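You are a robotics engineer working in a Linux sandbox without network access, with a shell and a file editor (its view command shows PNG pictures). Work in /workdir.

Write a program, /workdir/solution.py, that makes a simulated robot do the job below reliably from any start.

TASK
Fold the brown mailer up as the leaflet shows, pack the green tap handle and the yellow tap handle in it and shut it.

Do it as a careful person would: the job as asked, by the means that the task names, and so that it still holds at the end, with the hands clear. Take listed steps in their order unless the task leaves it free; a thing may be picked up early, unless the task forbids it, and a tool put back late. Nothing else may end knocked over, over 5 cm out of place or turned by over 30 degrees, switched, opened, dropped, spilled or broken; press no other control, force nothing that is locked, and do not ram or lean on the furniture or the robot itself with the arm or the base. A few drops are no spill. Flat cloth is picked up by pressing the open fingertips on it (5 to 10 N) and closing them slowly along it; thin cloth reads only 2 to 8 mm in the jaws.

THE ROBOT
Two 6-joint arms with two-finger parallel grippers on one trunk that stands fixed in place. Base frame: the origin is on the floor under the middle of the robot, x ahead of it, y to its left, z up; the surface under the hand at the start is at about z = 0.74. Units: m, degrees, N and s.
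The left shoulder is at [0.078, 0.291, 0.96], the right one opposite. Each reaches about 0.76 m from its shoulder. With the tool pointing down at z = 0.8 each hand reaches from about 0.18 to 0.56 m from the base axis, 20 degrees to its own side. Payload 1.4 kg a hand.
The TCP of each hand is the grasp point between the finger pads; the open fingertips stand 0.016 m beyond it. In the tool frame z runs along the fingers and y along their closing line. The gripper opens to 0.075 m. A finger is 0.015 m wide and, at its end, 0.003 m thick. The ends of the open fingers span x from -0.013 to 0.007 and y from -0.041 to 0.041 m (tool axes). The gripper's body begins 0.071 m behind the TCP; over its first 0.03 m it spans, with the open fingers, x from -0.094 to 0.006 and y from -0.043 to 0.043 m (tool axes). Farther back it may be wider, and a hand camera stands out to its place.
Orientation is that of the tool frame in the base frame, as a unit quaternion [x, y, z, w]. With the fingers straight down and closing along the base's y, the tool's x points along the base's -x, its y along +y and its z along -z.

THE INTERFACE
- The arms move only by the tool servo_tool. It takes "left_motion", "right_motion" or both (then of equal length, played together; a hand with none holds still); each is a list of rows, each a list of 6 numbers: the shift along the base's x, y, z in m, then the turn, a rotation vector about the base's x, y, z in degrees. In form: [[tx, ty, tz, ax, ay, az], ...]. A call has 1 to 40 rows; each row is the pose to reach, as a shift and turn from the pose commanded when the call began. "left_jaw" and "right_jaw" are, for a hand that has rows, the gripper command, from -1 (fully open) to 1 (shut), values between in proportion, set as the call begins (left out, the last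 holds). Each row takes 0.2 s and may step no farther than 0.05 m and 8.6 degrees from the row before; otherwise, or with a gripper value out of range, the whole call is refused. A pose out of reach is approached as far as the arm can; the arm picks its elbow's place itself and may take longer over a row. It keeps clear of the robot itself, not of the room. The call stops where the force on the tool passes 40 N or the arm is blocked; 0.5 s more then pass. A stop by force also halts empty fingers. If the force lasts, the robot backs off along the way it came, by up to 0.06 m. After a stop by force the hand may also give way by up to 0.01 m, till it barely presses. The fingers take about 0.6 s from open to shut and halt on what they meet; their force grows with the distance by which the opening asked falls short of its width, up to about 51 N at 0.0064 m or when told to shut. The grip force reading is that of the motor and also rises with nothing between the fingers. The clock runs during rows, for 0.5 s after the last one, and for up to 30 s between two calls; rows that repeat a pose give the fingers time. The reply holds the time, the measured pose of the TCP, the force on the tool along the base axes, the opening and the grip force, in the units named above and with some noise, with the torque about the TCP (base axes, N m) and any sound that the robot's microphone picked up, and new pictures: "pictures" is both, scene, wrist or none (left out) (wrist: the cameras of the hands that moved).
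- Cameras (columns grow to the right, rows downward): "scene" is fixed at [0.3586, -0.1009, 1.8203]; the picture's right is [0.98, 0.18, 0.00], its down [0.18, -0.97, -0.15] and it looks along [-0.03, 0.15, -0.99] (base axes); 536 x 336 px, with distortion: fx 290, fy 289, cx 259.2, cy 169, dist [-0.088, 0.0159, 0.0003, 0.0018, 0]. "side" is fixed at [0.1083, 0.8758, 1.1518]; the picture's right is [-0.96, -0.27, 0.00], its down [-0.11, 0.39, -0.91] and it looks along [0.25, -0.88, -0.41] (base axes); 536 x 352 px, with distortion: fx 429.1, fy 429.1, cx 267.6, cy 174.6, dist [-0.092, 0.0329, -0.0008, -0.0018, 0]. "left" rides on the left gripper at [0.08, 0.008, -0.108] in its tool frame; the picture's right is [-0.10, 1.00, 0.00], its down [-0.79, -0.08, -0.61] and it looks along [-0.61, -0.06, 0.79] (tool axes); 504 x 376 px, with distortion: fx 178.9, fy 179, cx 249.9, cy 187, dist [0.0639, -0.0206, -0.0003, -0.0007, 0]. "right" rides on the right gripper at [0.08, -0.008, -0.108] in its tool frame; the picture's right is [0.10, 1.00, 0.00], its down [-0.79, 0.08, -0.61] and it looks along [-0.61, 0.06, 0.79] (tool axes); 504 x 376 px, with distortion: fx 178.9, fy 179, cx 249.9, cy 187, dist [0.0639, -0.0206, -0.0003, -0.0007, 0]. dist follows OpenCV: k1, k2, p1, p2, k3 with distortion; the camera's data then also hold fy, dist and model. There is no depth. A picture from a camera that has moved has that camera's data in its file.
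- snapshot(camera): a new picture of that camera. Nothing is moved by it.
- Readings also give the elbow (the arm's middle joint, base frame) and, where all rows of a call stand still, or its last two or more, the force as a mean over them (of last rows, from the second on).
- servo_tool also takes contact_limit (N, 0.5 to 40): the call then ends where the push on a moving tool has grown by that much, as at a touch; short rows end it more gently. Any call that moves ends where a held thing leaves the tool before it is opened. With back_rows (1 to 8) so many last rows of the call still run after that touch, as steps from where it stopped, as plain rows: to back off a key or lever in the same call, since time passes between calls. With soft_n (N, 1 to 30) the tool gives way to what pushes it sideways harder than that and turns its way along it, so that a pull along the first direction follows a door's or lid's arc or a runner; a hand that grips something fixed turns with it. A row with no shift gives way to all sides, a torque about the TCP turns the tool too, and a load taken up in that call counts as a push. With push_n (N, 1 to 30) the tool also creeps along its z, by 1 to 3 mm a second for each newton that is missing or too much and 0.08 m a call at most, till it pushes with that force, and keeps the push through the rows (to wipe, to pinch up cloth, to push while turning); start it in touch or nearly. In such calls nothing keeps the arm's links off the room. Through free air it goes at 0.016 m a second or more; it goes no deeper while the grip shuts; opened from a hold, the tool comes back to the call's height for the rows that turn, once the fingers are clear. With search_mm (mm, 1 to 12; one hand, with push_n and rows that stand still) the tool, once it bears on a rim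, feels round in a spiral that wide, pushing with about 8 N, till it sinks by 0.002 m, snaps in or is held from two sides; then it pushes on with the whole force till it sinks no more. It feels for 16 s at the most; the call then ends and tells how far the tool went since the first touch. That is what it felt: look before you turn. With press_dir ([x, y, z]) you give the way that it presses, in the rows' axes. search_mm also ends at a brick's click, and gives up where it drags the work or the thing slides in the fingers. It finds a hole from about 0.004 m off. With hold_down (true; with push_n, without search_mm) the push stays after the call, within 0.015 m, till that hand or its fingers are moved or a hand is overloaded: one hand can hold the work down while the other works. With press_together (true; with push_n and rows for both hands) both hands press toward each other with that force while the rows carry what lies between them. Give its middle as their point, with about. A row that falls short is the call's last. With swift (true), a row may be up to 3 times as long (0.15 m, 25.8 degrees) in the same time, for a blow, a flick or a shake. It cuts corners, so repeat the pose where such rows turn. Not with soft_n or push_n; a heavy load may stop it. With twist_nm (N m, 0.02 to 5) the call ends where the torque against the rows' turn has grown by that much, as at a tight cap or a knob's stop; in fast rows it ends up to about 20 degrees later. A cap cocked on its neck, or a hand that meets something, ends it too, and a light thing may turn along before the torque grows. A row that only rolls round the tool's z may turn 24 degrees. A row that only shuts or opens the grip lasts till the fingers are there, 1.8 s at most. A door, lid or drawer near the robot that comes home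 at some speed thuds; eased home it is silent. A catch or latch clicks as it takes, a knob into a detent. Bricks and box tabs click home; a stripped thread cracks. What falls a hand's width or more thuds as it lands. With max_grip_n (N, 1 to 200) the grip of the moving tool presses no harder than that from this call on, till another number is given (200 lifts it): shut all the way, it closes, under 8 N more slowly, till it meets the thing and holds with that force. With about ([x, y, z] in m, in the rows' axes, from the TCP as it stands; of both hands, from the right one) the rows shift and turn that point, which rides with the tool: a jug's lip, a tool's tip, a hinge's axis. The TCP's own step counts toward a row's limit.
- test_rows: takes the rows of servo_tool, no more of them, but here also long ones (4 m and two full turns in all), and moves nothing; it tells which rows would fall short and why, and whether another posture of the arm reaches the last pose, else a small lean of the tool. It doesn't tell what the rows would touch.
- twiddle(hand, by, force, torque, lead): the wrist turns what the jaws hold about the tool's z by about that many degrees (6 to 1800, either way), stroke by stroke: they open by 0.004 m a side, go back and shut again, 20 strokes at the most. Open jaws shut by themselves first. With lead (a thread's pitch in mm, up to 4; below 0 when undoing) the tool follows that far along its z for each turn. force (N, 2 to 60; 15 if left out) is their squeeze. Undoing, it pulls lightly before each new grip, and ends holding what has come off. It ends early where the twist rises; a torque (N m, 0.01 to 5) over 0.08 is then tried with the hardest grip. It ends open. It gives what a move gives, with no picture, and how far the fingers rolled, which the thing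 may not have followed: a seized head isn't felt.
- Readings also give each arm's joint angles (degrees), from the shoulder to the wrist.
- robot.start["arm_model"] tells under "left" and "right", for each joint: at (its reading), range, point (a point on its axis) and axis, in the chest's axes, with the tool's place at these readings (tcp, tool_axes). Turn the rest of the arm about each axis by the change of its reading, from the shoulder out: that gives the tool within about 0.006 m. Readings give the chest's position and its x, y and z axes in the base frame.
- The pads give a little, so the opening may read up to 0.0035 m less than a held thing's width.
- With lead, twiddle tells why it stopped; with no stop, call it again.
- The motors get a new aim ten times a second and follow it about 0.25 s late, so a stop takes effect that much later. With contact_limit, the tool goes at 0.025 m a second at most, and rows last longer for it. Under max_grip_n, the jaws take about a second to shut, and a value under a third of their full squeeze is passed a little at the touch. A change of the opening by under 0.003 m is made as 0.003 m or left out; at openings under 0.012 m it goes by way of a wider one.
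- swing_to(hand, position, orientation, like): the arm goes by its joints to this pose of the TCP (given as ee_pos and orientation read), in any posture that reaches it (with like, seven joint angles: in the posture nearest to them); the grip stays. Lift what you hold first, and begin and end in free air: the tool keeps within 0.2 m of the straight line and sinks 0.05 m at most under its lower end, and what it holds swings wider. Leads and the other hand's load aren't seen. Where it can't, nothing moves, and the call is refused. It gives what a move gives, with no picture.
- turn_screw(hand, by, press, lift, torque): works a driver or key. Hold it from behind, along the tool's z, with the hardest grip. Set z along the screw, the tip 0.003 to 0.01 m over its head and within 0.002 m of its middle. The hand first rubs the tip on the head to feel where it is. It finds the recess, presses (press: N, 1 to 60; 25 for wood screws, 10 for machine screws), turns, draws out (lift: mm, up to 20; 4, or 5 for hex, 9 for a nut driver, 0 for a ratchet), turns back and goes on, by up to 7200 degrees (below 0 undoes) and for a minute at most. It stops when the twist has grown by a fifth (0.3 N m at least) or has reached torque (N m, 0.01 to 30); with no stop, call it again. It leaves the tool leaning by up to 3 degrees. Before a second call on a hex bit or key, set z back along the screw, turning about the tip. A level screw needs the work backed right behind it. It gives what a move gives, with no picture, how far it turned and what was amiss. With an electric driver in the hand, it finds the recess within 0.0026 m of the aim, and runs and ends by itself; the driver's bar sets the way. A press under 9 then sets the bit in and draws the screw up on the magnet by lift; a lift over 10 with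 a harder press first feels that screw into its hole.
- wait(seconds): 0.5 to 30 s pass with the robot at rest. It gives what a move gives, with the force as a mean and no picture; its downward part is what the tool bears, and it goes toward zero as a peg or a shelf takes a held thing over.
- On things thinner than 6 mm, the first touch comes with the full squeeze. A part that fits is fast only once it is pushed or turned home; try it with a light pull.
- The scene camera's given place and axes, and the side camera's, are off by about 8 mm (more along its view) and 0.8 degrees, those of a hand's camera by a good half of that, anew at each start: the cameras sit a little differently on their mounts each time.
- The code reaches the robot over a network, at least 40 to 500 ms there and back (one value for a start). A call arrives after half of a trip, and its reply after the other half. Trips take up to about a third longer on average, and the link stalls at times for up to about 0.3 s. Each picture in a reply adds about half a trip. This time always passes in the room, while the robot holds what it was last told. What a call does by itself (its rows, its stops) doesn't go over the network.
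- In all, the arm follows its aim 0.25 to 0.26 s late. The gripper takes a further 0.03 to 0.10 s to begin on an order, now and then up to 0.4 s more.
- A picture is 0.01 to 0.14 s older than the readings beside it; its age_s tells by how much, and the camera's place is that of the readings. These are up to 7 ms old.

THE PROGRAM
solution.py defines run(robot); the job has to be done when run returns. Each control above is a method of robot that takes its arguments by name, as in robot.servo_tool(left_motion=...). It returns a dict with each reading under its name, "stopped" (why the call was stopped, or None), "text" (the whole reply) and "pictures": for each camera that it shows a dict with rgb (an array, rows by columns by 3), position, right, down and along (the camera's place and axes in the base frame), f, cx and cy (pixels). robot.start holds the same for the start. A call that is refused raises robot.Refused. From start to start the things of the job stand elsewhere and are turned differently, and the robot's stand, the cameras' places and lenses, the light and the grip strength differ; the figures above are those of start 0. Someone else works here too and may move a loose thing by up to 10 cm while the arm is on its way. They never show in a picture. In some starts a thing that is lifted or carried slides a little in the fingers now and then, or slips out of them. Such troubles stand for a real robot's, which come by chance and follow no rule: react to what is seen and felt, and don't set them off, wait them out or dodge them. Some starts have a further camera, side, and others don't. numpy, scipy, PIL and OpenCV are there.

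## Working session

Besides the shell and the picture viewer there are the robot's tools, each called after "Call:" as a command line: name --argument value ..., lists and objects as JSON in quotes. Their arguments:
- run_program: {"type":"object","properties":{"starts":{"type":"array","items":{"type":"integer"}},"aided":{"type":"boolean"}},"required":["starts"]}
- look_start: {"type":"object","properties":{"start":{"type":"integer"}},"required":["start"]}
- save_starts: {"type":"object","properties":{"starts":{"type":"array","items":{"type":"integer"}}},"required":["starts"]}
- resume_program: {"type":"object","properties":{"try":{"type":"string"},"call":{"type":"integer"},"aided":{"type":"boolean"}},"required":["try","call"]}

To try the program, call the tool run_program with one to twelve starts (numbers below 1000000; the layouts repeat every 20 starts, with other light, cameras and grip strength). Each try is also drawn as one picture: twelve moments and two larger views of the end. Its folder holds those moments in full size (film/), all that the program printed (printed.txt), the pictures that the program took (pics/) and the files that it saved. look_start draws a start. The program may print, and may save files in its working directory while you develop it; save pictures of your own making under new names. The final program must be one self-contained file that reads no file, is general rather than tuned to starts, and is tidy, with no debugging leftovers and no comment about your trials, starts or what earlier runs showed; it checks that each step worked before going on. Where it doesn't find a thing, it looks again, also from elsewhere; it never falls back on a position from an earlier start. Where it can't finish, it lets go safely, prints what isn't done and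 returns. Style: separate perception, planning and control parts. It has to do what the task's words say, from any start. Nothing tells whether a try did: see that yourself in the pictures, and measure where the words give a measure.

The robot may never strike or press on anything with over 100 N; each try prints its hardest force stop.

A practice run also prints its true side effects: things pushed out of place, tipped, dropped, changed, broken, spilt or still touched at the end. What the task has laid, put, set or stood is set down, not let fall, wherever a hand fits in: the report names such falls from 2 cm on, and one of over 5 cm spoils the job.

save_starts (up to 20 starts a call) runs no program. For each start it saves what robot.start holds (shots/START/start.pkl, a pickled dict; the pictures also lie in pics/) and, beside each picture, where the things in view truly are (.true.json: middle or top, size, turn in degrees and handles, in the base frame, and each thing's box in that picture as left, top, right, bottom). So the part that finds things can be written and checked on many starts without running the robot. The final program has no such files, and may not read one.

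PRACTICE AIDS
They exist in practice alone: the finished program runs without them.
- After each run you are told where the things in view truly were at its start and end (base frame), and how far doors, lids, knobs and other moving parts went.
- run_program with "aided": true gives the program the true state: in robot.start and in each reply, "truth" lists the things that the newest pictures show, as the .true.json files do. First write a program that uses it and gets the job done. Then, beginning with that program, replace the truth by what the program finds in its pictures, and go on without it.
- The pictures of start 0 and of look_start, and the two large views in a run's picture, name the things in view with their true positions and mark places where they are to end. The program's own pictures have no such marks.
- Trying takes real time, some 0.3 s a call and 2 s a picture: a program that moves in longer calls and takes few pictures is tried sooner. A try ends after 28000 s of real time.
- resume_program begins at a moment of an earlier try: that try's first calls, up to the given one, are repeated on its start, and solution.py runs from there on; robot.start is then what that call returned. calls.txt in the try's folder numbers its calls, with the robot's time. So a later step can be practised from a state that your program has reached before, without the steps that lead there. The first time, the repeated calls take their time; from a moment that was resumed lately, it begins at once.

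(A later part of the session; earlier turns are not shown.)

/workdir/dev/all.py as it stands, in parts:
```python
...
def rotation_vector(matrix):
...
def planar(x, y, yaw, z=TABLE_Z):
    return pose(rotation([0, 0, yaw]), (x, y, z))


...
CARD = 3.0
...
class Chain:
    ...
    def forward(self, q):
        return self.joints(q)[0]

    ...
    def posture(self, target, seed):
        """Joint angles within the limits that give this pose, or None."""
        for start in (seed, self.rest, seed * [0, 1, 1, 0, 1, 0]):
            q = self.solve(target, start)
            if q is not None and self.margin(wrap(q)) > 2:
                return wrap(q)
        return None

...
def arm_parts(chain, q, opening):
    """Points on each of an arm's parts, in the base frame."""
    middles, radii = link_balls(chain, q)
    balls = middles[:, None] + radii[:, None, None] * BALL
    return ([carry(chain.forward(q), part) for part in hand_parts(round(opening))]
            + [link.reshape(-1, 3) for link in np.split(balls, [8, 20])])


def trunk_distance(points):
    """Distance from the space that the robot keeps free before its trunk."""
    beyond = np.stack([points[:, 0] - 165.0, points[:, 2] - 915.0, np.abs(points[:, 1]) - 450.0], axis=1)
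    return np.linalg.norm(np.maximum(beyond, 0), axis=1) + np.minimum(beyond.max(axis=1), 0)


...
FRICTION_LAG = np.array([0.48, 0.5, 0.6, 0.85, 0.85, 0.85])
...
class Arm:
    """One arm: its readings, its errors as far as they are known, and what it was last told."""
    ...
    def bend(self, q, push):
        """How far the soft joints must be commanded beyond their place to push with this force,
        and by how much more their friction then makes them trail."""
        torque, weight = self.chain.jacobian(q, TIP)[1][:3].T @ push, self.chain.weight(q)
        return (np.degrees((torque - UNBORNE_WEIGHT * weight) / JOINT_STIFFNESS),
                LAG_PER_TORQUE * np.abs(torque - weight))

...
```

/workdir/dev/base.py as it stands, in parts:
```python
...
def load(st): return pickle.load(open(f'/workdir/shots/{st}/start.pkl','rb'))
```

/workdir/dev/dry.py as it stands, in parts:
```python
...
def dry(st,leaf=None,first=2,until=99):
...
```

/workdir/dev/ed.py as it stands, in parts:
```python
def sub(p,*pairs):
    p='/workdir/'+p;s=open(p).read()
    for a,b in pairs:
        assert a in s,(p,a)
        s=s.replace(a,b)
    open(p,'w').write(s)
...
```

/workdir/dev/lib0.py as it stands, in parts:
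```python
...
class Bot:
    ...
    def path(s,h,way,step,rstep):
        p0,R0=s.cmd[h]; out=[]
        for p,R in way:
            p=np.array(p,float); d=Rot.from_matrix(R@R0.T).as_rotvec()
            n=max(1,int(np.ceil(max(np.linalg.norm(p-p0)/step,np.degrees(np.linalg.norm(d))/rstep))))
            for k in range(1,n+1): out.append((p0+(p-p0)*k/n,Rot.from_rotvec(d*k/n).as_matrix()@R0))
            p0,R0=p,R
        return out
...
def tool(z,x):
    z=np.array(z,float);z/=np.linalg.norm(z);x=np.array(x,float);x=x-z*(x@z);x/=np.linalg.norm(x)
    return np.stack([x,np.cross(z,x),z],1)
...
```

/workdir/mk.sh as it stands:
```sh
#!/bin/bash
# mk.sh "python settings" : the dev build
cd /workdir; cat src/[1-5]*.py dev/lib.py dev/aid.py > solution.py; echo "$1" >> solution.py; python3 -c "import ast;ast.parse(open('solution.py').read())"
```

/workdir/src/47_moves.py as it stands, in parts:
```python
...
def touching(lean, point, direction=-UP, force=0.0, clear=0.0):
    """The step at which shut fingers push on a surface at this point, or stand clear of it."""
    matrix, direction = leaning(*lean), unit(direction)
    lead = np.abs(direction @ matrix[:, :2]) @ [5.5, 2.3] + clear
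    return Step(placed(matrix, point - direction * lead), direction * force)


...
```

```bash
cd /workdir; cat src/30_perception.py src/32_finding.py src/35_calibration.py
```

```text
# ======================================================================================
# Perception
# ======================================================================================

def ramp(values, low, high):
    return np.clip((values - low) / (high - low), 0, 1)


def balanced(rgb):
    """The picture without its colour cast: what is nearly grey in it is made grey."""
    rgb = np.asarray(rgb, np.float32) + 2
    grey = rgb.mean(axis=2, keepdims=True)
    tint = (rgb / grey)[((grey > 45) & (grey < 235))[..., 0]]
    cast = np.ones(3)
    for spread in (0.15, 0.08, 0.05):
        near = np.abs(tint - cast).max(axis=1) < spread
        cast = np.median(tint[near], axis=0) if near.sum() > 500 else cast
    return rgb / cast.astype(np.float32)


class View:
    """One picture, with its lens and the pose (camera to base frame) at which it is taken to be."""

    def __init__(self, name, picture):
        self.name = name
        self.rgb = balanced(picture["rgb"])
        self.focal = np.array([picture["f"], picture.get("fy", picture["f"])])
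        self.centre = np.array([picture["cx"], picture["cy"]])
        self.dist = np.array(picture.get("dist", np.zeros(5)), float)
        self.given = pose(axes(picture["along"], picture["right"]), np.array(picture["position"]) * 1000)
        self.pose = self.given
        self.grey = self.rgb.mean(axis=2)
        self.red_over_blue = self.rgb[..., 0] - self.rgb[..., 2]
        red, green, blue = np.moveaxis(cv2.GaussianBlur(self.rgb, (0, 0), 0.7), 2, 0)
        self.warmth = (red - blue) / (red + blue + 10)
        self.greenness = (2 * green - red - blue) / (2 * green + red + blue + 20)
        self.clear = np.ones(self.grey.shape, np.uint8)
        self.joints = None
        self.opening = None

    def pixels(self, local):
        """Pixels of points given in the camera's frame."""
        xy = local[..., :2] / np.maximum(local[..., 2:], 1.0)
        x, y = xy[..., 0], xy[..., 1]
        r2 = np.minimum(x * x + y * y, 3.5)
        k1, k2, p1, p2, k3 = self.dist
        bent = xy * (1 + r2 * (k1 + r2 * (k2 + r2 * k3)))[..., None]
        bent += np.stack([2 * p1 * x * y + p2 * (r2 + 2 * x * x), p1 * (r2 + 2 * y * y) + 2 * p2 * x * y], -1)
        return bent * self.focal + self.centre

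    def project(self, points):
        return self.pixels(carry(inverse(self.pose), points))

    def read(self, image, points):
        """An image's values where these points show; 0 for those that don't."""
        local = carry(inverse(self.pose), points)
        pixels = self.pixels(local).astype(np.float32).reshape(len(points), -1, 2)
        values = cv2.remap((image * self.clear).astype(np.float32), pixels, None, cv2.INTER_LINEAR)
        return values.reshape(local.shape[:-1]) * (local[..., 2] > 30)

    def hide(self, parts, margin=3):
        """Leaves out of account what these convex parts cover."""
        for part in parts:
            local = carry(inverse(self.pose), part)
            local = local[local[:, 2] > 30]
            if len(local) > 2:
                hull = cv2.convexHull(np.int32(np.round(self.pixels(local))))
                cv2.fillConvexPoly(self.clear, hull, 0)
                cv2.polylines(self.clear, [hull], True, 0, 2 * margin)

    @property
    def card(self):
        """1 where the picture has the card's colour, -1 where it has not."""
        return 2 * ramp(self.warmth, 0.1, 0.24) - 1


def sample(image, pixels):
    return map_coordinates(image, [pixels[..., 1], pixels[..., 0]], order=1, cval=np.nan)


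def strongest(response, offsets):
    """Offset, to a fraction of a step, and height of the peak in each row."""
    response = np.nan_to_num(response)
    rows = np.arange(len(response))
    k = response[:, 1:-1].argmax(axis=1) + 1
    a, b, c = response[rows, k - 1], response[rows, k], response[rows, k + 1]
    shift = np.clip(0.5 * (a - c) / np.minimum(a - 2 * b + c, -1e-9), -1, 1)
    return offsets[k] + shift * (offsets[1] - offsets[0]), b, k


def image_normals(view, local, along, outward):
    """Pixels of edge points given in the camera's frame, and the edges' outward normals there."""
    uv = view.pixels(local)
    normals = unit((view.pixels(local + along) - uv)[:, ::-1] * [1, -1])
    return uv, normals * np.sign(((view.pixels(local + outward) - uv) * normals).sum(axis=1))[:, None]


def blank_outline(spacing=4.0):
    """Points on the top face's outline of the flat blank, with outward normals; slits are left out."""
    points, normals = [], []
    for _, _, _, outline in PANELS.values():
        corners = np.array([c[:2] for c in outline], float)
        turn = np.sign(cv2.contourArea(corners.astype(np.float32), oriented=True))
        for a, b, (_, _, cut) in zip(corners, np.roll(corners, -1, axis=0), outline):
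            length = np.linalg.norm(b - a)
            if cut and length > 5:
                count = max(1, int(length / spacing))
                points += [a + (b - a) * (k + 0.5) / count for k in range(count)]
                normals += [turn * np.array([b[1] - a[1], a[0] - b[0]]) / length] * count
    points, normals = np.array(points), np.array(normals)
    free = ~on_blank(points + 4.5 * normals)
    return np.c_[points[free], np.full(free.sum(), CARD)], np.c_[normals[free], np.zeros(free.sum())]


def blank_mask():
    """The flat blank at a pixel a mm, its origin at MASK_ORIGIN."""
    mask = np.zeros((2 * MASK_ORIGIN, 2 * MASK_ORIGIN), np.uint8)
    for _, _, _, outline in PANELS.values():
        cv2.fillPoly(mask, [np.int32(np.round([np.add(c[:2], MASK_ORIGIN) for c in outline]))], 1)
    return mask


def on_blank(points):
    ij = np.clip(np.round(points[..., :2]).astype(int) + MASK_ORIGIN, 0, 2 * MASK_ORIGIN - 1)
    return BLANK_MASK[ij[..., 1], ij[..., 0]] > 0


MASK_ORIGIN = 320
BLANK_MASK = blank_mask()
OUTLINE, OUTLINE_NORMALS = blank_outline()


def find_outline(view, blank_to_camera, reach):
    """Where the card's colour ends near each point of the flat blank's outline: points, pixels, normals."""
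    local, turn = carry(blank_to_camera, OUTLINE), blank_to_camera[:3, :3].T
    uv, normals = image_normals(view, local, np.cross(OUTLINE_NORMALS, [0, 0, 1]) @ turn, OUTLINE_NORMALS @ turn)
    offsets = np.arange(-reach - 4, reach + 4.01, 0.5)
    line = uv[:, None] + normals[:, None] * offsets[:, None]
    warmth, grey = sample(view.red_over_blue, line), sample(view.grey, line)
    fall = -gaussian_filter1d(np.nan_to_num(warmth), 2, axis=1, order=1)[:, 7:-7]
    offset, strength, k = strongest(fall, offsets[7:-7])
    rows = np.arange(len(uv))
    inside, outside = grey[rows, k], grey[rows, k + 14]
    good = (strength > 0.016 * inside) & (outside > 0.55 * inside) & np.isfinite(grey).all(axis=1) & (local[:, 2] > 30)
    good &= sample(view.clear.astype(np.float32), uv + normals * offset[:, None]) > 0.9
    if view.joints is not None:
        good &= uv[:, 1] < view.centre[1] + 70
    return OUTLINE[good], (uv + normals * offset[:, None])[good], normals[good]


SIGHT_PIVOT = np.array([0, 0, 150.0])
ARM_NOISE = np.array([0.25, 0.25, 0.25, 0.8, 0.8, 0.8])


def pose_error(t):
    """A small move in a camera's frame, as a turn about and a shift of a point near the fingertips."""
    return np.r_[rotation_vector(t), carry(t, SIGHT_PIVOT) - SIGHT_PIVOT]


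def align_blank(view, blank_to_camera, reaches=(14, 8, 4, 2, 2)):
    """The flat blank's pose in a camera's frame, from a guess; its weight, and how many edge points fit."""
    x = np.zeros(6)

    def moved(x):
        return pose(None, x[3:]) @ turn_about(SIGHT_PIVOT, x[:3]) @ blank_to_camera

    for reach in reaches:
        points, pixels, normals = find_outline(view, moved(x), reach)
        fit = least_squares(lambda x: np.r_[((view.pixels(carry(moved(x), points)) - pixels) * normals).sum(axis=1),
                                            x[:3] / 12, x[3:] / 33], x, loss="cauchy", f_scale=reach / 6)
        x = fit.x
    covariance = np.linalg.inv(fit.jac.T @ fit.jac + 1e-4 * np.eye(6)) + np.diag(ARM_NOISE ** 2)
    return moved(x), np.linalg.inv(np.linalg.cholesky(covariance)), int((np.abs(fit.fun[:-6]) < 0.8).sum())


FINGER_EDGES = (((7, 2.6, 13), (7, 4.85, 0), (0, 1, 0)), ((7, 4.8, 0), (7, 6.3, -9), (0, 1, 0)),
                ((7, 7.5, -13), (7, 19.6, -42), (0, 1, 0)), ((-6.8, 0.3, 15.8), (-30.6, 0.3, -17.4), (0, -1, 0)))


def finger_edges(opening):
    """Points, directions and outward normals of the fingers' outlines as the hand's camera sees them."""
    points, along, outward = [], [], []
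    for s in (1, -1):
        flip = np.array([1, s, 1])
        for a, b, out in FINGER_EDGES:
            a, b = ((np.array(p) + [0, opening / 2, 0]) * flip for p in (a, b))
            for share in np.linspace(0.05, 0.95, 8):
                points.append(a + (b - a) * share)
                along.append(unit(b - a))
                outward.append(np.array(out) * flip)
    return np.array(points), np.array(along), np.array(outward, float)


def find_fingers(views, mount):
    """How far a hand's camera sits from its given place, from the outline of the fingers in its pictures."""
    view = views[0]
    bright = np.log(np.max([v.rgb.max(axis=2) for v in views], axis=0) + 10)
    points, along, outward = finger_edges(np.median([v.opening for v in views]))
    shift = np.zeros(3)
    for reach in (12, 8, 4, 2):
        to_camera = inverse(pose(None, shift) @ mount)
        turn = to_camera[:3, :3].T
        uv, normals = image_normals(view, carry(to_camera, points), along @ turn, outward @ turn)
        offsets = np.arange(-reach - 3, reach + 3.01, 0.5)
        profile = np.exp(sample(bright, uv[:, None] + normals[:, None] * offsets[:, None]))
        offset, _, _ = strongest(gaussian_filter1d(profile, 2, axis=1, order=1)[:, 5:-5], offsets[5:-5])
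        pixels = uv + normals * offset[:, None]
        fit = least_squares(lambda x: np.r_[((view.pixels(carry(inverse(pose(None, x) @ mount), points)) - pixels)
                                             * normals).sum(axis=1), x / 10], shift, loss="cauchy", f_scale=reach / 5)
        shift = fit.x
    return shift


def spread_out(places, points):
    """A thing's points for many places (x, y, yaw) of it on the table."""
    c, s = cos(places[:, 2:]), sin(places[:, 2:])
    x, y, z = points.T
    return np.stack(np.broadcast_arrays(places[:, :1] + c * x - s * y, places[:, 1:2] + s * x + c * y, TABLE_Z + z), -1)


def match(patterns, guess, spans, steps):
    """The place (x, y, yaw) on the table at which a thing's patterns score best, and that score.

    A pattern is a view, an image of it, points of the thing and their weights.
    """
    def score(places):
        return sum(view.read(image, spread_out(places, points)) @ weights for view, image, points, weights in patterns)

    best, spans, steps = (np.array(a, float) for a in (guess, spans, steps))
    while True:
        ticks = [np.arange(-n, n + 1) * step for n, step in zip(np.round(spans / steps), steps)]
        grid = best + np.stack(np.meshgrid(*ticks), axis=-1).reshape(-1, 3)
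        scores = np.concatenate([score(part) for part in np.array_split(grid, len(grid) // 500 + 1)])
        best = grid[scores.argmax()]
        if steps[0] < 0.8:
            return best, scores.max()
        spans, steps = 1.5 * steps, steps / 2


def contrast(inside, outside):
    """Points and weights that score 1 where an image is 1 at the first points and -1 at the others."""
    return np.vstack([inside, outside]), np.r_[np.full(len(inside), 0.5 / len(inside)),
                                               np.full(len(outside), -0.5 / len(outside))]


def find_blank(view, guess, spans):
    """The flat blank's place, roughly, and how well it fits there."""
    points = contrast((OUTLINE - 10 * OUTLINE_NORMALS)[::3], (OUTLINE + 10 * OUTLINE_NORMALS)[::3])
    place, score = match([(view, view.card, *points)], guess, spans, (16, 16, 6))
    return planar(*place), score


def find_leaflet(view):
    """The leaflet's place, from its pale brown against the table's grey, and how well it fits there."""
    def rim(inset):
        half, up = LEAFLET_WIDTH / 2 - inset, np.linspace(inset, LEAFLET_LENGTH - 60, 12)
        return on_leaflet(np.vstack([lattice([inset], np.linspace(-half, half, 24)), lattice(up, [-half, half])]))

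    brown = 2 * ramp(view.warmth, 0.025, 0.07) - 1
    points = contrast(np.vstack([rim(5), rim(15), rim(60)]), np.vstack([rim(-5), rim(-15)]))
    place, score = match([(view, brown, *points)], (680, 0, 0), (210, 320, 20), (14, 20, 5))
    return planar(*place), score


def handle_colours(view, colour):
    """1 where the picture has the colour of a handle's body, -1 where it has that of its label."""
    if colour == "green":
        return ((ramp(view.greenness, 0.015, 0.05) - ramp(-view.greenness, 0.02, 0.07))
                * (1 - ramp(np.abs(view.warmth), 0.12, 0.2)))
    return ramp(view.greenness, 0.03, 0.07) * ramp(view.warmth, 0.15, 0.25) - ramp(-view.warmth, 0.04, 0.14)


def handle_pattern():
    points = lattice(np.arange(-59.5, 74, 3.0), np.arange(-16.5, 17, 3.0))
    points = at_height(points[np.abs(points[:, 1]) < np.interp(points[:, 0], *HANDLE_PROFILE.T)], HANDLE_TOP)
    label = (np.abs(points[:, 0] - 35) < 34) & (np.abs(points[:, 1]) < 14)
    return contrast(points[~label], points[label])


HANDLE_PATTERN = handle_pattern()
TABLE_GRID = at_height(lattice(np.arange(150, 800, 6.0), np.arange(-720, 640, 6.0)), TABLE_Z + HANDLE_TOP)


def find_handle(view, colour, near=None, within=160.0):
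    """A handle's place, anywhere or near a point, and how well it fits there."""
    image = handle_colours(view, colour)
    grid = TABLE_GRID if near is None else TABLE_GRID[np.linalg.norm(TABLE_GRID - near, axis=1) < within]
    labels = grid[view.read(image, grid) < -0.4]
    crowd = cKDTree(labels).query_ball_point(labels, 22, return_length=True)
    found = [((0, 0, 0), 0.0)]
    while len(labels) and len(found) < 6:
        middle = labels[crowd.argmax()]
        points, weights = HANDLE_PATTERN
        place, score = match([(view, image, points - [35, 0, 0], weights)], (*middle[:2], 0), (18, 18, 180), (6, 6, 10))
        found.append((place, score))
        others = np.linalg.norm(labels - middle, axis=1) > 45
        labels, crowd = labels[others], crowd[others]
    place, score = max(found, key=lambda item: item[1])
    return planar(*place) @ pose(None, (-35, 0, 0)), score


def fit_arms(arms, sightings, fingers, blank):
    """Joint offsets and camera mounts of both arms, and the blank's pose, from the hands' views of it.

    A sighting is a hand, its joint readings, the blank's pose in its camera and the weight of that pose.
    """
    spread = np.r_[np.tile(np.r_[[3.0] * 6, [4.0] * 3, [0.3] * 3], 2), [30.0] * 3]

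    def unpack(x):
        parts = dict(zip(HANDS, (x[:12], x[12:24])))
        mounts = {hand: shifted(arms[hand].mount, p[6:9]) @ pose(rotation(p[9:])) for hand, p in parts.items()}
        return parts, mounts, blank @ planar(*x[24:], z=0)

    def residuals(x):
        parts, mounts, place = unpack(x)
        out = [x / spread] + [(parts[hand][6:9] - fingers[hand]) / 1.0 for hand in HANDS]
        for hand, joints, seen, weight in sightings:
            camera = arms[hand].chain.forward(joints + parts[hand][:6]) @ mounts[hand]
            out.append(weight @ pose_error(inverse(camera) @ place @ inverse(seen)))
        return np.concatenate(out)

    fit = least_squares(residuals, np.zeros(27), loss="soft_l1")
    fit = least_squares(residuals, fit.x, loss="cauchy", f_scale=2.0)
    parts, mounts, place = unpack(fit.x)
    misfits = np.sqrt((fit.fun[33:].reshape(-1, 6) ** 2).mean(axis=1))
    return {hand: p[:6] for hand, p in parts.items()}, mounts, place, misfits


def calibrate_arms(arms, views, blank):
    """Joint offsets and camera mounts of both arms, and the blank's pose, from each hand's views of it."""
    fingers = {hand: find_fingers(views[hand], arms[hand].mount) for hand in HANDS}
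    looks = [(hand, view) for hand in HANDS for view in views[hand]]
    guesses = [inverse(view.pose) @ find_blank(view, place_of(blank), (80, 80, 12))[0] for _, view in looks]
    for reaches in ((14, 8, 4, 2, 2), (6, 3, 2, 2)):
        aligned = [align_blank(view, guess, reaches) for (_, view), guess in zip(looks, guesses)]
        sightings = [(hand, view.joints, seen, weight)
                     for (hand, view), (seen, weight, count) in zip(looks, aligned) if count > 60]
        offsets, mounts, blank, misfits = fit_arms(arms, sightings, fingers, blank)
        guesses = [inverse(arms[hand].chain.forward(view.joints + offsets[hand]) @ mounts[hand]) @ blank
                   for hand, view in looks]
    for hand in HANDS:
        if sum(misfit < 2 for sighting, misfit in zip(sightings, misfits) if sighting[0] == hand) < 5:
            raise Trouble(f"the {hand} hand's camera does not make the blank out")
    return offsets, mounts, blank


def calibrate_fixed(view, blank):
    """A fixed camera's pose, from its view of the flat blank at a known place."""
    def camera(x):
        return pose(rotation(x[:3]) @ view.given[:3, :3], view.given[:3, 3] + x[3:])

    def residuals(x):
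        off = ((view.pixels(carry(inverse(camera(x)) @ blank, points)) - pixels) * normals).sum(axis=1)
        return np.r_[0.3 * off, 0.3 * x[:3] / 0.8, 0.3 * x[3:] / 10]

    x, seen = np.zeros(6), inverse(view.pose) @ find_blank(view, place_of(blank), (64, 64, 12))[0]
    for reach in (3, 2, 2):
        points, pixels, normals = find_outline(view, seen, reach)
        x = least_squares(residuals, least_squares(residuals, x).x, loss="soft_l1", f_scale=0.2).x
        seen = inverse(camera(x)) @ blank
    return camera(x)
```

```bash
cd /workdir; cat dev/aid.py dev/lib.py dev/dry.py dev/ed.py dev/base.py dev/sheet.py; tail -30 runs/066_start2/printed.txt
```

```text
class Spy:
    """keeps the newest pictures and truth"""
    def __init__(s,robot): s.r=robot;s.start=robot.start;s.Refused=robot.Refused;s.pics={};s.T={};s.calls=0;s.t=0
    def __getattr__(s,n):
        def f(**k):
            r=getattr(s.r,n)(**k);s.calls+=1;s.t=r.get('time_s',s.t)
            if n=='snapshot':
                c=k['camera'];p=dict(r['pictures'][c]);p['rgb']=cv2.imencode('.png',np.asarray(p['rgb'],np.uint8))[1];s.pics[c]=p;s.T.update(truth(r))
            elif r.get('stopped'): print('  STOP',r['stopped'][:100])
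            return r
        return f
def short(folds,was=None):
    return ' '.join(f"{AB[k]}={a:.0f}" for k,a in folds.items() if abs(a-(was or {}).get(k,0))>(1.6 if was else .6))
def caller():
    fs=[f.name for f in traceback.extract_stack() if hasattr(Job,f.name) and f.name not in('survey','measure','look')]
    return fs[-1] if fs else '?'
class Aided(Job):
    C=np.eye(4);n=0;last={}
    def log(s,kind,**d):
        spy=s.rig.robot;s.n+=1
        pickle.dump(dict(kind=kind,by=caller(),job=plain(s),pics=dict(spy.pics),T=dict(spy.T),**d),open('log%03d.pkl'%s.n,'wb'));spy.pics={};spy.T={}
    def calibrate(s):
        spy=s.rig.robot;look=s.rig.look;V=[]
        def keep(c): v=look(c);V.append((c,spy.pics[c],v.joints,v.opening));return v
        s.rig.look=keep;before=plain(s.place)
        try: Job.calibrate(s)
        finally: del s.rig.look;s.log('cal',views=V,before=before)
        s.rig.look('scene')
        if 'brown mailer' in spy.T:
            t=true_place(spy.T);s.C=s.place@inverse(t);print('cal: place off',place_of(s.place)-place_of(t),'leaflet',place_of(s.leaflet))
    def measure(s,views,changed):
        spy=s.rig.robot;T=dict(spy.T);s.log('survey',changed=changed);F=true_folds(T);was=s.place
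        s.folds.update(F)
        if 'brown mailer' in T: s.place=s.C@true_place(T)
        print(f"{s.n} {caller()} c{spy.calls} {place_of(s.place).round(1).tolist()} d{(place_of(s.place)-place_of(was)).round().astype(int).tolist()}",short(F,s.last));s.last={**s.last,**F}
    def locate(s,c):
        Job.locate(s,c);T=s.rig.robot.T.get(c+' tap handle');s.log('handle',colour=c)
        if T: print(f'{s.n} {c}',place_of(s.handles[c]).round().tolist(),'off',wrap(place_of(s.handles[c])-place_of(s.C@planar(T['centre'][0]*1000,T['centre'][1]*1000,T['yaw']))).round(1).tolist())
    def pinch(s,hand,what,*a):
        try: Job.pinch(s,hand,what,*a)
        finally: print('  pinch',what,round(s.rig.arms[hand].opening,1))
RESUME=None;UNTIL=99
def run(robot):
    spy=Spy(robot);first=0
    if RESUME:
        d=pickle.load(open('/workdir/runs/%s/step%02d.pkl'%RESUME,'rb'));job=unplain(d['job']);job.rig.robot=spy;first=RESUME[1];spy.calls=d['calls']
    else: job=Aided(Rig(spy))
    for k,(what,step) in list(enumerate(STEPS))[first:UNTIL]:
        if k>first:
            job.rig.call('wait',seconds=0.5);pickle.dump(dict(job=plain(job),calls=spy.calls),open('step%02d.pkl'%k,'wb'))
        print(f'== {k} {what} call {spy.calls} t {spy.t:.0f}')
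        try: getattr(job,step.__name__)()
        except Trouble as e:
            print('TROUBLE',e,[f'{f.name}:{f.lineno}' for f in traceback.extract_tb(e.__traceback__)][1:])
            for c in robot.start['pictures']: job.rig.robot.snapshot(camera=c)
            print(short(true_folds(spy.T)));return
    print('END t',spy.t)
import pickle, os, time, traceback
np.set_printoptions(precision=2,suppress=True,linewidth=200)
def truth(r):
    return {t['name'].replace('brown mailer ',''):t for t in r.get('truth',[])}
TN={'back':'back wall','front':'front wall','lid':'lid','tuck':'tuck flap'};AB={'back':'B','front':'F','lid':'lid','tuck':'tuck'}
for s_,S_ in(('left','L'),('right','R')):
    for a_,b_,c_ in(('back ear','back ear','be'),('front ear','front ear','fe'),('outer','outer wall','o'),('top','wall top','t'),('inner','inner wall','i'),('wing','lid wing','w')):
        TN[f'{s_} {a_}']=f'{s_} {b_}';AB[f'{s_} {a_}']=S_+c_
def true_folds(T): return {k:T[n]['now'] for k,n in TN.items() if n in T}
def true_place(T):
    m=T['brown mailer']; return planar(m['centre'][0]*1000,m['centre'][1]*1000,m['yaw']+90)
def plain(x):
    if isinstance(x,dict): return {k:plain(v) for k,v in x.items()}
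    if isinstance(x,(list,tuple)): return type(x)(plain(v) for v in x)
    if type(x).__name__ in('Job','Aided','Rig','Arm','Chain','Belief'): return {'__class':type(x).__name__,**{k:plain(v) for k,v in x.__dict__.items() if k!='robot'}}
    return x
def unplain(x):
    if isinstance(x,dict):
        d={k:unplain(v) for k,v in x.items()}
        if '__class' in d:
            c=globals()[d.pop('__class')];o=c.__new__(c);o.__dict__=d;return o
        return d
    if isinstance(x,(list,tuple)): return type(x)(unplain(v) for v in x)
    return x
def overlay(v,M,folds={},scale=1):
    im=cv2.resize(np.uint8(np.clip(v.rgb[...,::-1],0,255)*(0.7+0.3*v.clear[...,None])),None,fx=scale,fy=scale,interpolation=cv2.INTER_CUBIC)
    for k,t in panel_poses(folds).items():
        c=np.array([[*p[:2],CARD/2] for p in PANELS[k][3]]);c=np.vstack([c,c[:1]])
        pts=np.vstack([np.linspace(a,b,max(2,int(np.linalg.norm(a-b)/3))) for a,b in zip(c,c[1:])])
        w=carry(M@t,pts);w=w[carry(inverse(v.pose),w)[:,2]>20]
        for p in (v.project(w)+0.5)*scale-0.5: cv2.circle(im,(int(round(p[0])),int(round(p[1]))),0,(255,255,0))
    return im
"""usage: dry.py start [leaflet x] : runs the job kinematically and reports tight spots"""
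import sys,json
from base import *
import base
G=base.__dict__
def dry(st,leaf=None,first=2,until=99):
    S=load(st);T={}
    for f in glob.glob(f'/workdir/shots/{st}/pics/*.true.json'):
        for x in json.load(open(f))['things']: T[x['name']]=x
    class Fake: start=S
    worst={}
    class Dry(Rig):
        def call(s,*a,**k): s.clicks+=1;return s.reply
        def look(s,c): return None
        def play(s,aims,options): s.aims=aims
        def grip(s,h,o,**k): s.arms[h].opening=o;s.clicks+=1
        def move(s,paths,speed=30.,spin=6.,jaws=None,**k):
            for h,o in (jaws or {}).items(): s.arms[h].opening=o
            Q={h:s.arms[h].trace(subdivide(Step(s.arms[h].target,s.arms[h].push),p,speed,spin)) for h,p in paths.items()}
            Rig.move(s,paths,speed,spin,jaws,**{**k,'free':False});g=dict(arms=99,trunk=99,low=99,joint=99,leaf=99,handle=99)
            for h in Q:
                a=s.arms[h];other=cKDTree(np.vstack(s.arms[OTHER[h]].parts));lf=cKDTree(carry(job.leaflet,LEAFLET_POINTS))
                hd=cKDTree(np.vstack([np.zeros((1,3))]+[carry(p,HANDLE_POINTS) for p in job.handles.values() if abs(p[1,3])>150]))
                for q,aim in zip(Q[h],s.aims[h]):
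                    parts=arm_parts(a.chain,q,a.opening);P=np.vstack(parts[:6]+parts[7:])
                    for n,val in dict(arms=other.query(P,distance_upper_bound=30)[0].min(),leaf=lf.query(P,distance_upper_bound=40)[0].min(),handle=hd.query(P,distance_upper_bound=30)[0].min(),
                        trunk=trunk_distance(P).min(),joint=a.chain.margin(aim),low=np.vstack(parts[2:6]+parts[7:])[:,2].min()-TABLE_Z).items(): g[n]=min(g[n],val)
                a.q=a.goal.copy();a.aim=s.aims[h][-1]
            fr='/'.join(f.name for f in traceback.extract_stack() if hasattr(Job,f.name) and f.name not in('go','follow','travel'))+':'+str([f.lineno for f in traceback.extract_stack() if hasattr(Job,f.name)][0])
            for n,lim in dict(arms=10,trunk=5,low=10,joint=5,leaf=20,handle=15).items():
                if g[n]<lim and not(n=='handle' and 'pa' in fr): worst.setdefault(fr,{});worst[fr][n]=round(min(g[n],worst[fr].get(n,99)))
    class J(Job):
        def look(s,c): return None
        def measure(s,*a): pass
        def locate(s,c): pass
        def pinch(s,h,w,*a): s.rig.arms[h].opening=35 if 'handle' in w else 2
    job=J(Dry(Fake));job.place=true_place(T);job.leaflet=planar(leaf or LEAF[st],LEAFY[st],0)
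    job.handles={c:planar(*np.array(T[c+' tap handle']['centre'][:2])*1000,T[c+' tap handle']['yaw']) for c in HANDLES}
    for h,a in job.rig.arms.items(): a.q=a.chain.posture(aside(h),a.q);a.give_in()
    for k,(what,step) in list(enumerate(STEPS))[first:until]:
        t0=time.time()
        try: step(job)
        except Trouble as e: print(st,k,'TROUBLE',e,[f'{f.name}:{f.lineno}' for f in traceback.extract_tb(e.__traceback__)][1:]);break
        finally:
            for fr,w in worst.items(): print(st,k,fr,w)
            worst.clear()
LEAF=[593,605,595,708,616,607,611,599,621,733,781,619,613,611,713,596,609,607,606,605]
LEAFY=[122,-20,-31,19,-9,-46,-197,76,61,-115,-54,-147,-85,-38,86,20,-165,43,139,-167]
if __name__=='__main__':
    a=sys.argv[1:]
    for st in eval(a[0]+','): dry(st,*map(eval,a[1:]))
def sub(p,*pairs):
    p='/workdir/'+p;s=open(p).read()
    for a,b in pairs:
        assert a in s,(p,a)
        s=s.replace(a,b)
    open(p,'w').write(s)
def cut(p,a,b,new):
    p='/workdir/'+p;s=open(p).read();i=s.index(a);j=s.index(b,i) if b else len(s)
    open(p,'w').write(s[:i]+new+s[j:])
import pickle,glob,re,sys
open('/workdir/dev/all.py','w').write(''.join(open(f).read() for f in sorted(glob.glob('/workdir/src/[1-5]*.py')))+open('/workdir/dev/lib.py').read())
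exec(compile(open('/workdir/dev/all.py').read(),'/workdir/dev/all.py','exec'))
def load(st): return pickle.load(open(f'/workdir/shots/{st}/start.pkl','rb'))
import sys,glob
from PIL import Image,ImageDraw
def sheet(files,cols,scale=1,crop=None,out='/workdir/v/s.png',rot=False):
    ims=[]
    for f in files:
        im=Image.open(f).convert('RGB')
        if rot and ('left' in f or 'right' in f): im=im.rotate(180)
        if crop: im=im.crop(crop)
        im=im.resize((int(im.width*scale),int(im.height*scale)),Image.LANCZOS)
        ImageDraw.Draw(im).text((3,3),f.split('/')[-1][:-4],fill=(255,0,0)); ims.append(im)
    w=max(i.width for i in ims);h=max(i.height for i in ims)
    W=Image.new('RGB',(w*cols,h*((len(ims)+cols-1)//cols)))
    for k,i in enumerate(ims): W.paste(i,(w*(k%cols),h*(k//cols)))
    W.save(out)
if __name__=='__main__':
    a=sys.argv[1:]
    fs=[f for p in a[2:] for f in sorted(glob.glob(p))]
    sheet(fs,int(a[0]),float(a[1]))
== 3 square the blank up call 90 t 0
8 slide c110 [305.7, 5.2, -2.7] d[0, 5, -3] 
9 slide c123 [306.8, 2.3, -1.7] d[1, 2, -2] 
== 4 crease the front and back walls call 124 t 207
10 crease_walls c134 [306.8, 2.3, -1.7] d[0, 0, 0] 
11 crease_walls c147 [306.8, 2.3, -1.7] d[0, 0, 0] Rw=23
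  pinch a wing 2.2
12 crease_walls c160 [306.8, 2.3, -1.7] d[0, 0, 0] Rw=40
TROUBLE a move ended early: out of reach ['crease_walls:1643', 'hold:1466', 'go:1398', 'move:1311', 'play:1351']
```

```bash
cd /workdir; ls runs/066_start2 | head -30; tail -8 runs/066_start2/calls.txt | cut -c1-600
```

```text
calls.txt
film
film.png
log008.pkl
log009.pkl
log010.pkl
log011.pkl
log012.pkl
pics
printed.txt
solution.py
step04.pkl
159 269.3 s snapshot
160 269.5 s snapshot
161 275.1 s servo_tool
162 276.7 s servo_tool
163 278.0 s servo_tool
164 279.4 s servo_tool
165 280.8 s servo_tool
166 282.6 s servo_tool
```

View /workdir/start0/pics/000_side.png

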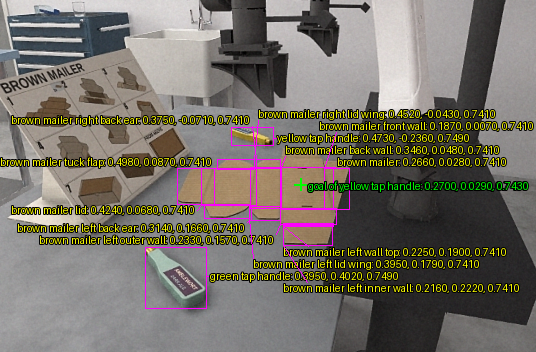

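```bash
cd /workdir; python3 - <<'E'
import sys;sys.path.insert(0,'dev')
from ed import *
sub('dev/aid.py',("            elif r.get('stopped'): print('  STOP',r['stopped'][:100])","            elif r.get('stopped'): print('  STOP',r['stopped'][:100])\n            elif 'out of reach' in r['text']: print('  REACH',[l for l in r['text'].split('\\n') if 'reach' in l])"))
sub('dev/dry.py',("trunk=trunk_distance(P).min(),","trunk=min(trunk_distance(P).min(),trunk_distance(np.vstack(arm_parts(a.chain,aim,a.opening)[:6]+arm_parts(a.chain,aim,a.opening)[7:])).min()),"))
E
cd dev; time python3 dry.py 2; cd ..; ./mk.sh "RESUME=('066_start2',4);UNTIL=99"
```

```text
2 4 crease_walls/hold:1643 {'trunk': -22}
2 4 crease_walls/let_go/withdraw:1647 {'trunk': -10}
2 4 crease_walls/survey/approach:1649 {'trunk': -3}
2 4 crease_walls/hold:1651 {'trunk': -15}
2 5 raise_back_wall:1672 {'trunk': 0}
2 6 raise_front_wall:1686 {'trunk': 3}
real	0m22.617s
user	0m22.528s
sys	0m0.102s
```

```bash
cd /workdir/dev; cat design.py | head -80; cat > h1.py <<'E'
from base import *
S=load(2)
arm=Arm('left',S)
def probe(X,lean,pt,force,op=0):
    M=planar(X,0,0);st=touching(lean,np.array([*pt,CARD]),force=force);tool=M@st.pose
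    q=arm.chain.posture(tool,arm.chain.rest);b,lag=arm.bend(q,st.push);aim=q+b+np.sign(b)*(lag+FRICTION_LAG)
    f=lambda q:[int(trunk_distance(p).min()) for p in arm_parts(arm.chain,q,op)]
    print(X,lean,pt,force,f(q),f(aim),(arm.chain.forward(aim)-tool)[:3,3].round(),rotation_vector(arm.chain.forward(aim)[:3,:3]@tool[:3,:3].T).round(1))
for X in (300,312,350):
    probe(X,(35,0,90),(-84,10),18);probe(X,(35,0,90),(-84,10),12);probe(X,(20,0,90),(-84,10),18);probe(X,(50,0,90),(-84,10),18)
    probe(X,(30,-20,90),(-32,-10),18)
E
python3 h1.py
```

```text
"""offline clearance tool; the acting hand is the left one, the holder the right one (mirrored pose)"""
from base import *
from scipy.optimize import minimize
from scipy.ndimage import distance_transform_edt as edt
class Shape:
    """What an arm fills of the room at some joint angles."""

    def __init__(self, chain, q, opening):
        self.hand = carry(chain.forward(q), hand_cloud(int(round(opening / 5)) * 5))
        self.middles, self.radii = link_balls(chain, q)

    def gap(self, other):
        tree = cKDTree(other.hand)
        return min(tree.query(self.hand, distance_upper_bound=60)[0].min(),
                   (tree.query(self.middles)[0] - self.radii).min(),
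                   (cKDTree(self.hand).query(other.middles)[0] - other.radii).min(),
                   (np.linalg.norm(self.middles[:, None] - other.middles, axis=2)
                    - self.radii[:, None] - other.radii).min())

    def gap_to(self, distance):
        """The gap to a thing, given the function for the distance of points from it."""
        return min(distance(self.hand).min(), (distance(self.middles[8:]) - self.radii[8:]).min())


S0=load(3);ARM={h:Arm(h,S0) for h in HANDS}
SDF={}
for n,(_,_,_,o) in PANELS.items():
    m=np.zeros((1280,1280),np.uint8);cv2.fillPoly(m,[np.int32(np.round((np.array([c[:2] for c in o])+320)*2))],1)
    SDF[n]=((edt(1-m)-edt(m))/2).astype(np.float32)
def panel_gap(name,t,P):
    p=carry(inverse(t),P);ij=np.clip(np.round((p[:,:2]+320)*2).astype(int),0,1279)
    a=SDF[name][ij[:,1],ij[:,0]];b=np.abs(p[:,2]-1.5)-1.5
    return np.hypot(np.maximum(a,0),np.maximum(b,0))+np.minimum(np.maximum(a,b),0)
att=leaning
MIR=np.diag([1.,-1,1,1])
def mirror(t): return MIR@t@MIR
@lru_cache
def dense(o):
    return np.vstack([hand_cloud(o),box_points((-94,-43,-88),(6,43,-58),5),box_points((68,-20,-122),(94,20,-95),5)])
def ik(h,t,seed=None):
    ch=ARM[h].chain
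    for sd in ([seed] if seed is not None else [])+[ARM[h].q,ARM[h].q*[0,1,1,.3,1,0]]:
        q=ch.solve(t,sd)
        if q is not None and ch.margin(q)>-40: return q
def crossing(name,t,T,o):
    """depth by which a panel cuts through the solid hand"""
    c=np.array([[*p[:2],1.5] for p in PANELS[name][3]])
    return 0
def gaps(tool,o,folds,x,other=None,skip=(),leaf=None,y=0,near=14,root=np.eye(4),pushes=None):
    M=planar(x,y,0);c=dense(int(o));P=carry(tool,c);g={}
    far=c[:,2]<16-near
    for n,t in panel_poses(folds).items():
        if n in skip: continue
        d=panel_gap(n,root@t,P[far]).min()
        if d<25: g[n]=d
    g['table']=P[c[:,2]<-20,2].min()
    if pushes:
        k=(c[:,2]<2)&(c[:,2]>-12);g['side']=-carry(inverse(root@panel_poses(folds)[pushes]),P[k])[:,2].max()+6
    q=ik('left',M@tool)
    if q is None: g['joint']=-50;return g
    sh=Shape(ARM['left'].chain,q,o);g['joint']=ARM['left'].chain.margin(q);g['trunk']=sh.gap_to(trunk_distance)
    g['table']=min(g['table'],(sh.middles[:,2]-sh.radii).min()-740)
    leaf=leaf or max(580,x+275)
    g['leaf']=sh.gap_to(lambda p:np.maximum((leaf-p[:,0])*cos(25)+(p[:,2]-740)*sin(25),p[:,2]-1010))
    if other is not None:
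        q2=ik('right',M@mirror(other[0]))
        g['arm']=sh.gap(Shape(ARM['right'].chain,q2,other[1])) if q2 is not None else -99
    return g
def fmt(g,lim=20): return ' '.join(f"{k.replace('left ','L').replace('right ','R')}={v:.0f}" for k,v in sorted(g.items(),key=lambda kv:kv[1]) if v<lim)
def worst(gs): return {k:min(g[k] for g in gs if k in g) for k in {k for g in gs for k in g}}
def report(label,tool,o,folds,xs,**k): print(label,fmt(worst([gaps(tool,o,folds,x,**k) for x in xs])))
def best(label,make,start,o,folds,xs,pull=0.002,**k):
    def cost(p):
        g=worst([gaps(make(*p),o,folds,x,**k) for x in xs])
        return sum(np.exp(-min(v,40)/5) for v in g.values())+pull*((p-start)**2).sum()/100
    start=np.array(start,float)
    r=minimize(cost,start,method='Nelder-Mead',options=dict(initial_simplex=np.vstack([start,start+12*np.eye(len(start))]),maxfev=120,xatol=1,fatol=1e-3))
    report(f'{label} {np.round(r.x).astype(int).tolist()}:',make(*r.x),o,folds,xs,**k);return r.x
300 (35, 0, 90) (-84, 10) 18 [50, 26, 7, 21, 38, 30, 1, 33, 14] [14, -3, -22, -2, 7, -3, 1, 7, -3] [-35.  65. -40.] [13.6  6.3  2. ]
300 (35, 0, 90) (-84, 10) 12 [50, 26, 7, 21, 38, 30, 1, 33, 14] [25, 5, -13, 4, 15, 5, 1, 14, 1] [-24.  46. -31.] [9.7 4.6 1.7]
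300 (20, 0, 90) (-84, 10) 18 [50, 26, 7, 21, 38, 30, 1, 52, 16] [23, 4, -14, 3, 17, 8, 1, 21, 1] [-26.  53. -34.] [10.7  4.6  1.1]
300 (50, 0, 90) (-84, 10) 18 [50, 26, 7, 21, 38, 30, 1, 0, 14] [9, -9, -28, -6, -3, -15, 1, -11, -8] [-40.  64. -47.] [14.9  8.4  3.2]
300 (30, -20, 90) (-32, -10) 18 [70, 47, 20, 7, 45, 45, 1, 22, 2] [39, 15, -7, -10, 17, 9, 1, -6, -14] [-49.  70. -53.] [13.1 11.1  0.9]
312 (35, 0, 90) (-84, 10) 18 [62, 38, 19, 33, 50, 42, 1, 38, 26] [24, 6, -11, 7, 17, 6, 1, 11, 7] [-37.  64. -41.] [13.5  6.6  2. ]
312 (35, 0, 90) (-84, 10) 12 [62, 38, 19, 33, 50, 42, 1, 38, 26] [35, 16, -2, 15, 26, 16, 1, 18, 13] [-26.  45. -32.] [9.7 4.9 1.7]
312 (20, 0, 90) (-84, 10) 18 [62, 38, 19, 33, 50, 42, 1, 56, 27] [33, 15, -3, 14, 28, 18, 1, 24, 13] [-28.  53. -35.] [10.6  5.   1.1]
312 (50, 0, 90) (-84, 10) 18 [62, 38, 19, 33, 50, 42, 1, 6, 26] [19, 0, -17, 4, 7, -4, 1, -11, 2] [-42.  63. -48.] [14.7  8.7  3.3]
312 (30, -20, 90) (-32, -10) 18 [82, 59, 32, 18, 57, 57, 1, 24, 14] [49, 25, 1, 0, 26, 18, 1, -3, -4] [-52.  69. -55.] [13.  11.6  0.9]
350 (35, 0, 90) (-84, 10) 18 [100, 76, 57, 71, 88, 80, 1, 59, 64] [56, 40, 21, 42, 51, 39, 1, 32, 42] [-42.  61. -45.] [13.   7.7  2. ]
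350 (35, 0, 90) (-84, 10) 12 [100, 76, 57, 71, 88, 80, 1, 59, 64] [69, 50, 32, 51, 61, 50, 1, 39, 49] [-30.  43. -35.] [9.4 5.6 1.8]
350 (20, 0, 90) (-84, 10) 18 [100, 76, 57, 71, 88, 80, 1, 77, 64] [65, 49, 30, 48, 62, 52, 1, 47, 48] [-33.  51. -39.] [10.4  6.   1.1]
350 (50, 0, 90) (-84, 10) 18 [100, 76, 57, 71, 88, 80, 1, 31, 64] [52, 34, 15, 38, 40, 27, 1, 10, 37] [-47.  59. -51.] [14.1  9.6  3.4]
350 (30, -20, 90) (-32, -10) 18 [120, 97, 70, 54, 95, 95, 1, 40, 52] [80, 56, 33, 34, 58, 50, 1, 9, 29] [-60.  67. -60.] [12.6 13.   1.2]
```

```bash
cd /workdir; grep -rh -i "out of reach" runs/*/printed.txt | cut -c1-420 | sort | uniq -c | sort -rn | head -12
```

```text
      7     raise Trouble(f"a move ended early: {reply['stopped'] or 'out of reach'}")
      3 <run_path>.Trouble: a move ended early: out of reach
      1 ['right hand out of reach, approached as far as the arm can: row 14 (row 14: the arm would meet the other arm; short by 0.008 m and 2.0 degrees)']
      1 TROUBLE a move ended early: out of reach ['crease_walls:1643', 'hold:1466', 'go:1398', 'move:1311', 'play:1351']
      1 REACH ['left hand out of reach, approached as far as the arm can: row 1 (row 1: joint 4 at its end (1 is at the shoulder); short by 0.01 m and 0.0 degrees)']
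      1 REACH ["left hand out of reach, approached as far as the arm can: row 6 (row 6: the arm would meet the robot's body; short by 0.008 m and 1.0 degrees)"]
      1 REACH ["left hand out of reach, approached as far as the arm can: row 10 (row 10: the arm would meet the robot's body; short by 0.016 m and 1.0 degrees)"]
```

```bash
cd /workdir; cat > solution.py <<'E'
def run(robot):
    print(robot.start['text'][:1500])
    for k in range(2):
        r=robot.servo_tool(left_motion=[[0]*6]*3)
        print(r['left_ee_pos'],r['left_wrist_force'],r['stopped'])
    r=robot.servo_tool(left_motion=[[0,0,0.01*k,0,0,0] for k in (1,2,2,2)])
    print(r['left_ee_pos'],r['left_wrist_force'],r['stopped'])
E
```

```text
(no output)
```

Call:
resume_program --try "066_start2" --call 166 --aided true

```text
start 2: the program ran to its end; ended at 286 s after 3 calls; force stops 0; side effects: handle box front is still touched; handle box right dust is still touched; picture: runs/067_start2/film.png
truly, at the start (base frame, m): brown mailer middle [0.292, 0.077, 0.741], turned -116.0 degrees; green tap handle middle [0.539, 0.387, 0.749], turned -50.0 degrees; brown mailer inside top [0.295, 0.075, 0.743], turned -116.0 degrees; yellow tap handle middle [0.473, -0.218, 0.749], turned -41.0 degrees; brown mailer left inner wall middle [0.378, 0.258, 0.741], turned to -0.0 degrees (shut 90.0, open 0.0); brown mailer right inner wall middle [0.205, -0.104, 0.741], turned to -0.0 degrees (shut 90.0, open 0.0); brown mailer left front ear middle [0.272, 0.222, 0.741], turned to -0.0 degrees (shut 90.0, open 0.0); brown mailer left wall top middle [0.364, 0.228, 0.741], turned to -0.0 degrees (shut 90.0, open 0.0); brown mailer right lid wing middle [0.389, -0.096, 0.741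], turned to 0.0 degrees (shut 90.0, open 0.0); brown mailer right wall top middle [0.219, -0.074, 0.741], turned to -0.0 degrees (shut 90.0, open 0.0); brown mailer right back ear middle [0.311, -0.068, 0.741], turned to 0.0 degrees (shut 90.0, open 0.0); brown mailer left outer wall middle [0.35, 0.198, 0.741], turned to -0.0 degrees (shut 90.0, open 0.0)
truly, at the end (base frame, m): brown mailer middle [0.299, 0.0, 0.742], turned -93.0 degrees; green tap handle middle [0.396, 0.411, 0.749], turned -1.0 degrees; brown mailer inside top [0.303, 0.0, 0.743], turned -93.0 degrees; yellow tap handle middle [0.389, -0.416, 0.749], turned -1.0 degrees; brown mailer right lid wing middle [0.456, -0.117, 0.757], turned to 40.0 degrees (shut 90.0, open 0.0); brown mailer front wall middle [0.218, 0.004, 0.741], turned to 0.2 degrees (shut 90.0, open 0.0); brown mailer right back ear middle [0.373, -0.126, 0.742], turned to 0.1 degrees (shut 90.0, open 0.0); brown mailer left front ear middle [0.225, 0.127, 0.742], turned to 0.2 degrees (shut 90.0, open 0.0); brown mailer lid middle [0.462, -0.008, 0.742], turned to -0.2 degrees (shut 90.0, open 0.0); brown mailer right front ear middle [0.213, -0.118, 0.741], turned to 0.0 degrees (shut 90.0, open 0.0); brown mailer left outer wall middle [0.306, 0.134, 0.742], turned to 0.2 degrees (shut 90.0, open 0.0); brown mailer tuck flap middle [0.538, -0.012, 0.742], turned to 0.2 degrees (shut 90.0, open 0.0); brown mailer back wall middle [0.381, -0.004, 0.742], turned to -0.0 degrees (shut 90.0, open 0.0); brown mailer left wall top middle [0.308, 0.168, 0.742], turned to 0.4 degrees (shut 90.0, open 0.0); brown mailer right outer wall middle [0.292, -0.134, 0.742], turned to 0.0 degrees (shut 90.0, open 0.0); brown mailer right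 wall top middle [0.291, -0.167, 0.742], turned to 0.3 degrees (shut 90.0, open 0.0)
truly, parts that move: brown mailer left inner wall turns from 90 (shut) to 0 (open) degrees: -0 at the start, -0 to -0 on the way, -0 at the end; brown mailer right inner wall turns from 90 (shut) to 0 (open) degrees: -0 at the start, -0 to -0 on the way, -0 at the end; brown mailer left front ear turns from 90 (shut) to 0 (open) degrees: -0 at the start, -0 to 0.2 on the way, 0.2 at the end; brown mailer left wall top turns from 90 (shut) to 0 (open) degrees: -0 at the start, -0 to 0.5 on the way, 0.4 at the end; brown mailer right lid wing turns from 90 (shut) to 0 (open) degrees: 0 at the start, 0 to 52.1 on the way, 40 at the end; brown mailer right wall top turns from 90 (shut) to 0 (open) degrees: -0 at the start, -0 to 0.4 on the way, 0.3 at the end; brown mailer right back ear turns from 90 (shut) to 0 (open) degrees: 0 at the start, 0 to 0.1 on the way, 0.1 at the end; brown mailer left outer wall turns from 90 (shut) to 0 (open) degrees: -0 at the start, -0.1 to 0.2 on the way, 0.2 at the end
time_s: 282.6
left_ee_pos: [0.217, 0.0247, 0.7577]
left_orientation: [0.7, 0.65, -0.224, 0.194]
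left_wrist_force: [-0.5, 0.9, 10.8]
left_moment: [0.02, 0.02, -0.02]
left_gripper_width: 0.0
left_grasp_force: 43.0
left_joint angles: [52.9, 21.5, 0.0, 143.0, -11.0, 67.2, -35.9]
left_elbow: [0.13, 0.2071, 1.206]
left hand out of reach, approached as far as the arm can: row 6 (row 6: the arm would meet the robot's body; short by 0.005 m and 1.0 degrees)
right_ee_pos: [0.4678, -0.1318, 0.7687]
right_orientation: [0.076, 0.909, 0.409, -0.036]
right_wrist_force: [0.6, -0.7, 0.2]
right_moment: [0.04, 0.01, -0.06]
right_gripper_width: 0.0022
right_grasp_force: 55.8
right_joint angles: [4.9, 58.4, 0.0, 82.2, 34.2, 41.7, 16.9]
right_elbow: [0.3041, -0.279, 1.098]
left joints allow a turn about the tool's z of: [0.0, -30.0]
chest position: [0.0001, -0.0, 0.9601]
chest axes: [[1.0, 0.0, 0.0001], [0.0, 1.0, 0.0], [-0.0001, 0.0, 1.0]]
[0.217, 0.0247, 0.7577] [-1.3, 0.2, 12.0] None
[0.217, 0.0247, 0.7576] [-0.8, 0.1, 11.6] None
[0.2167, 0.0246, 0.7581] [-0.2, -1.7, 3.3] None
```

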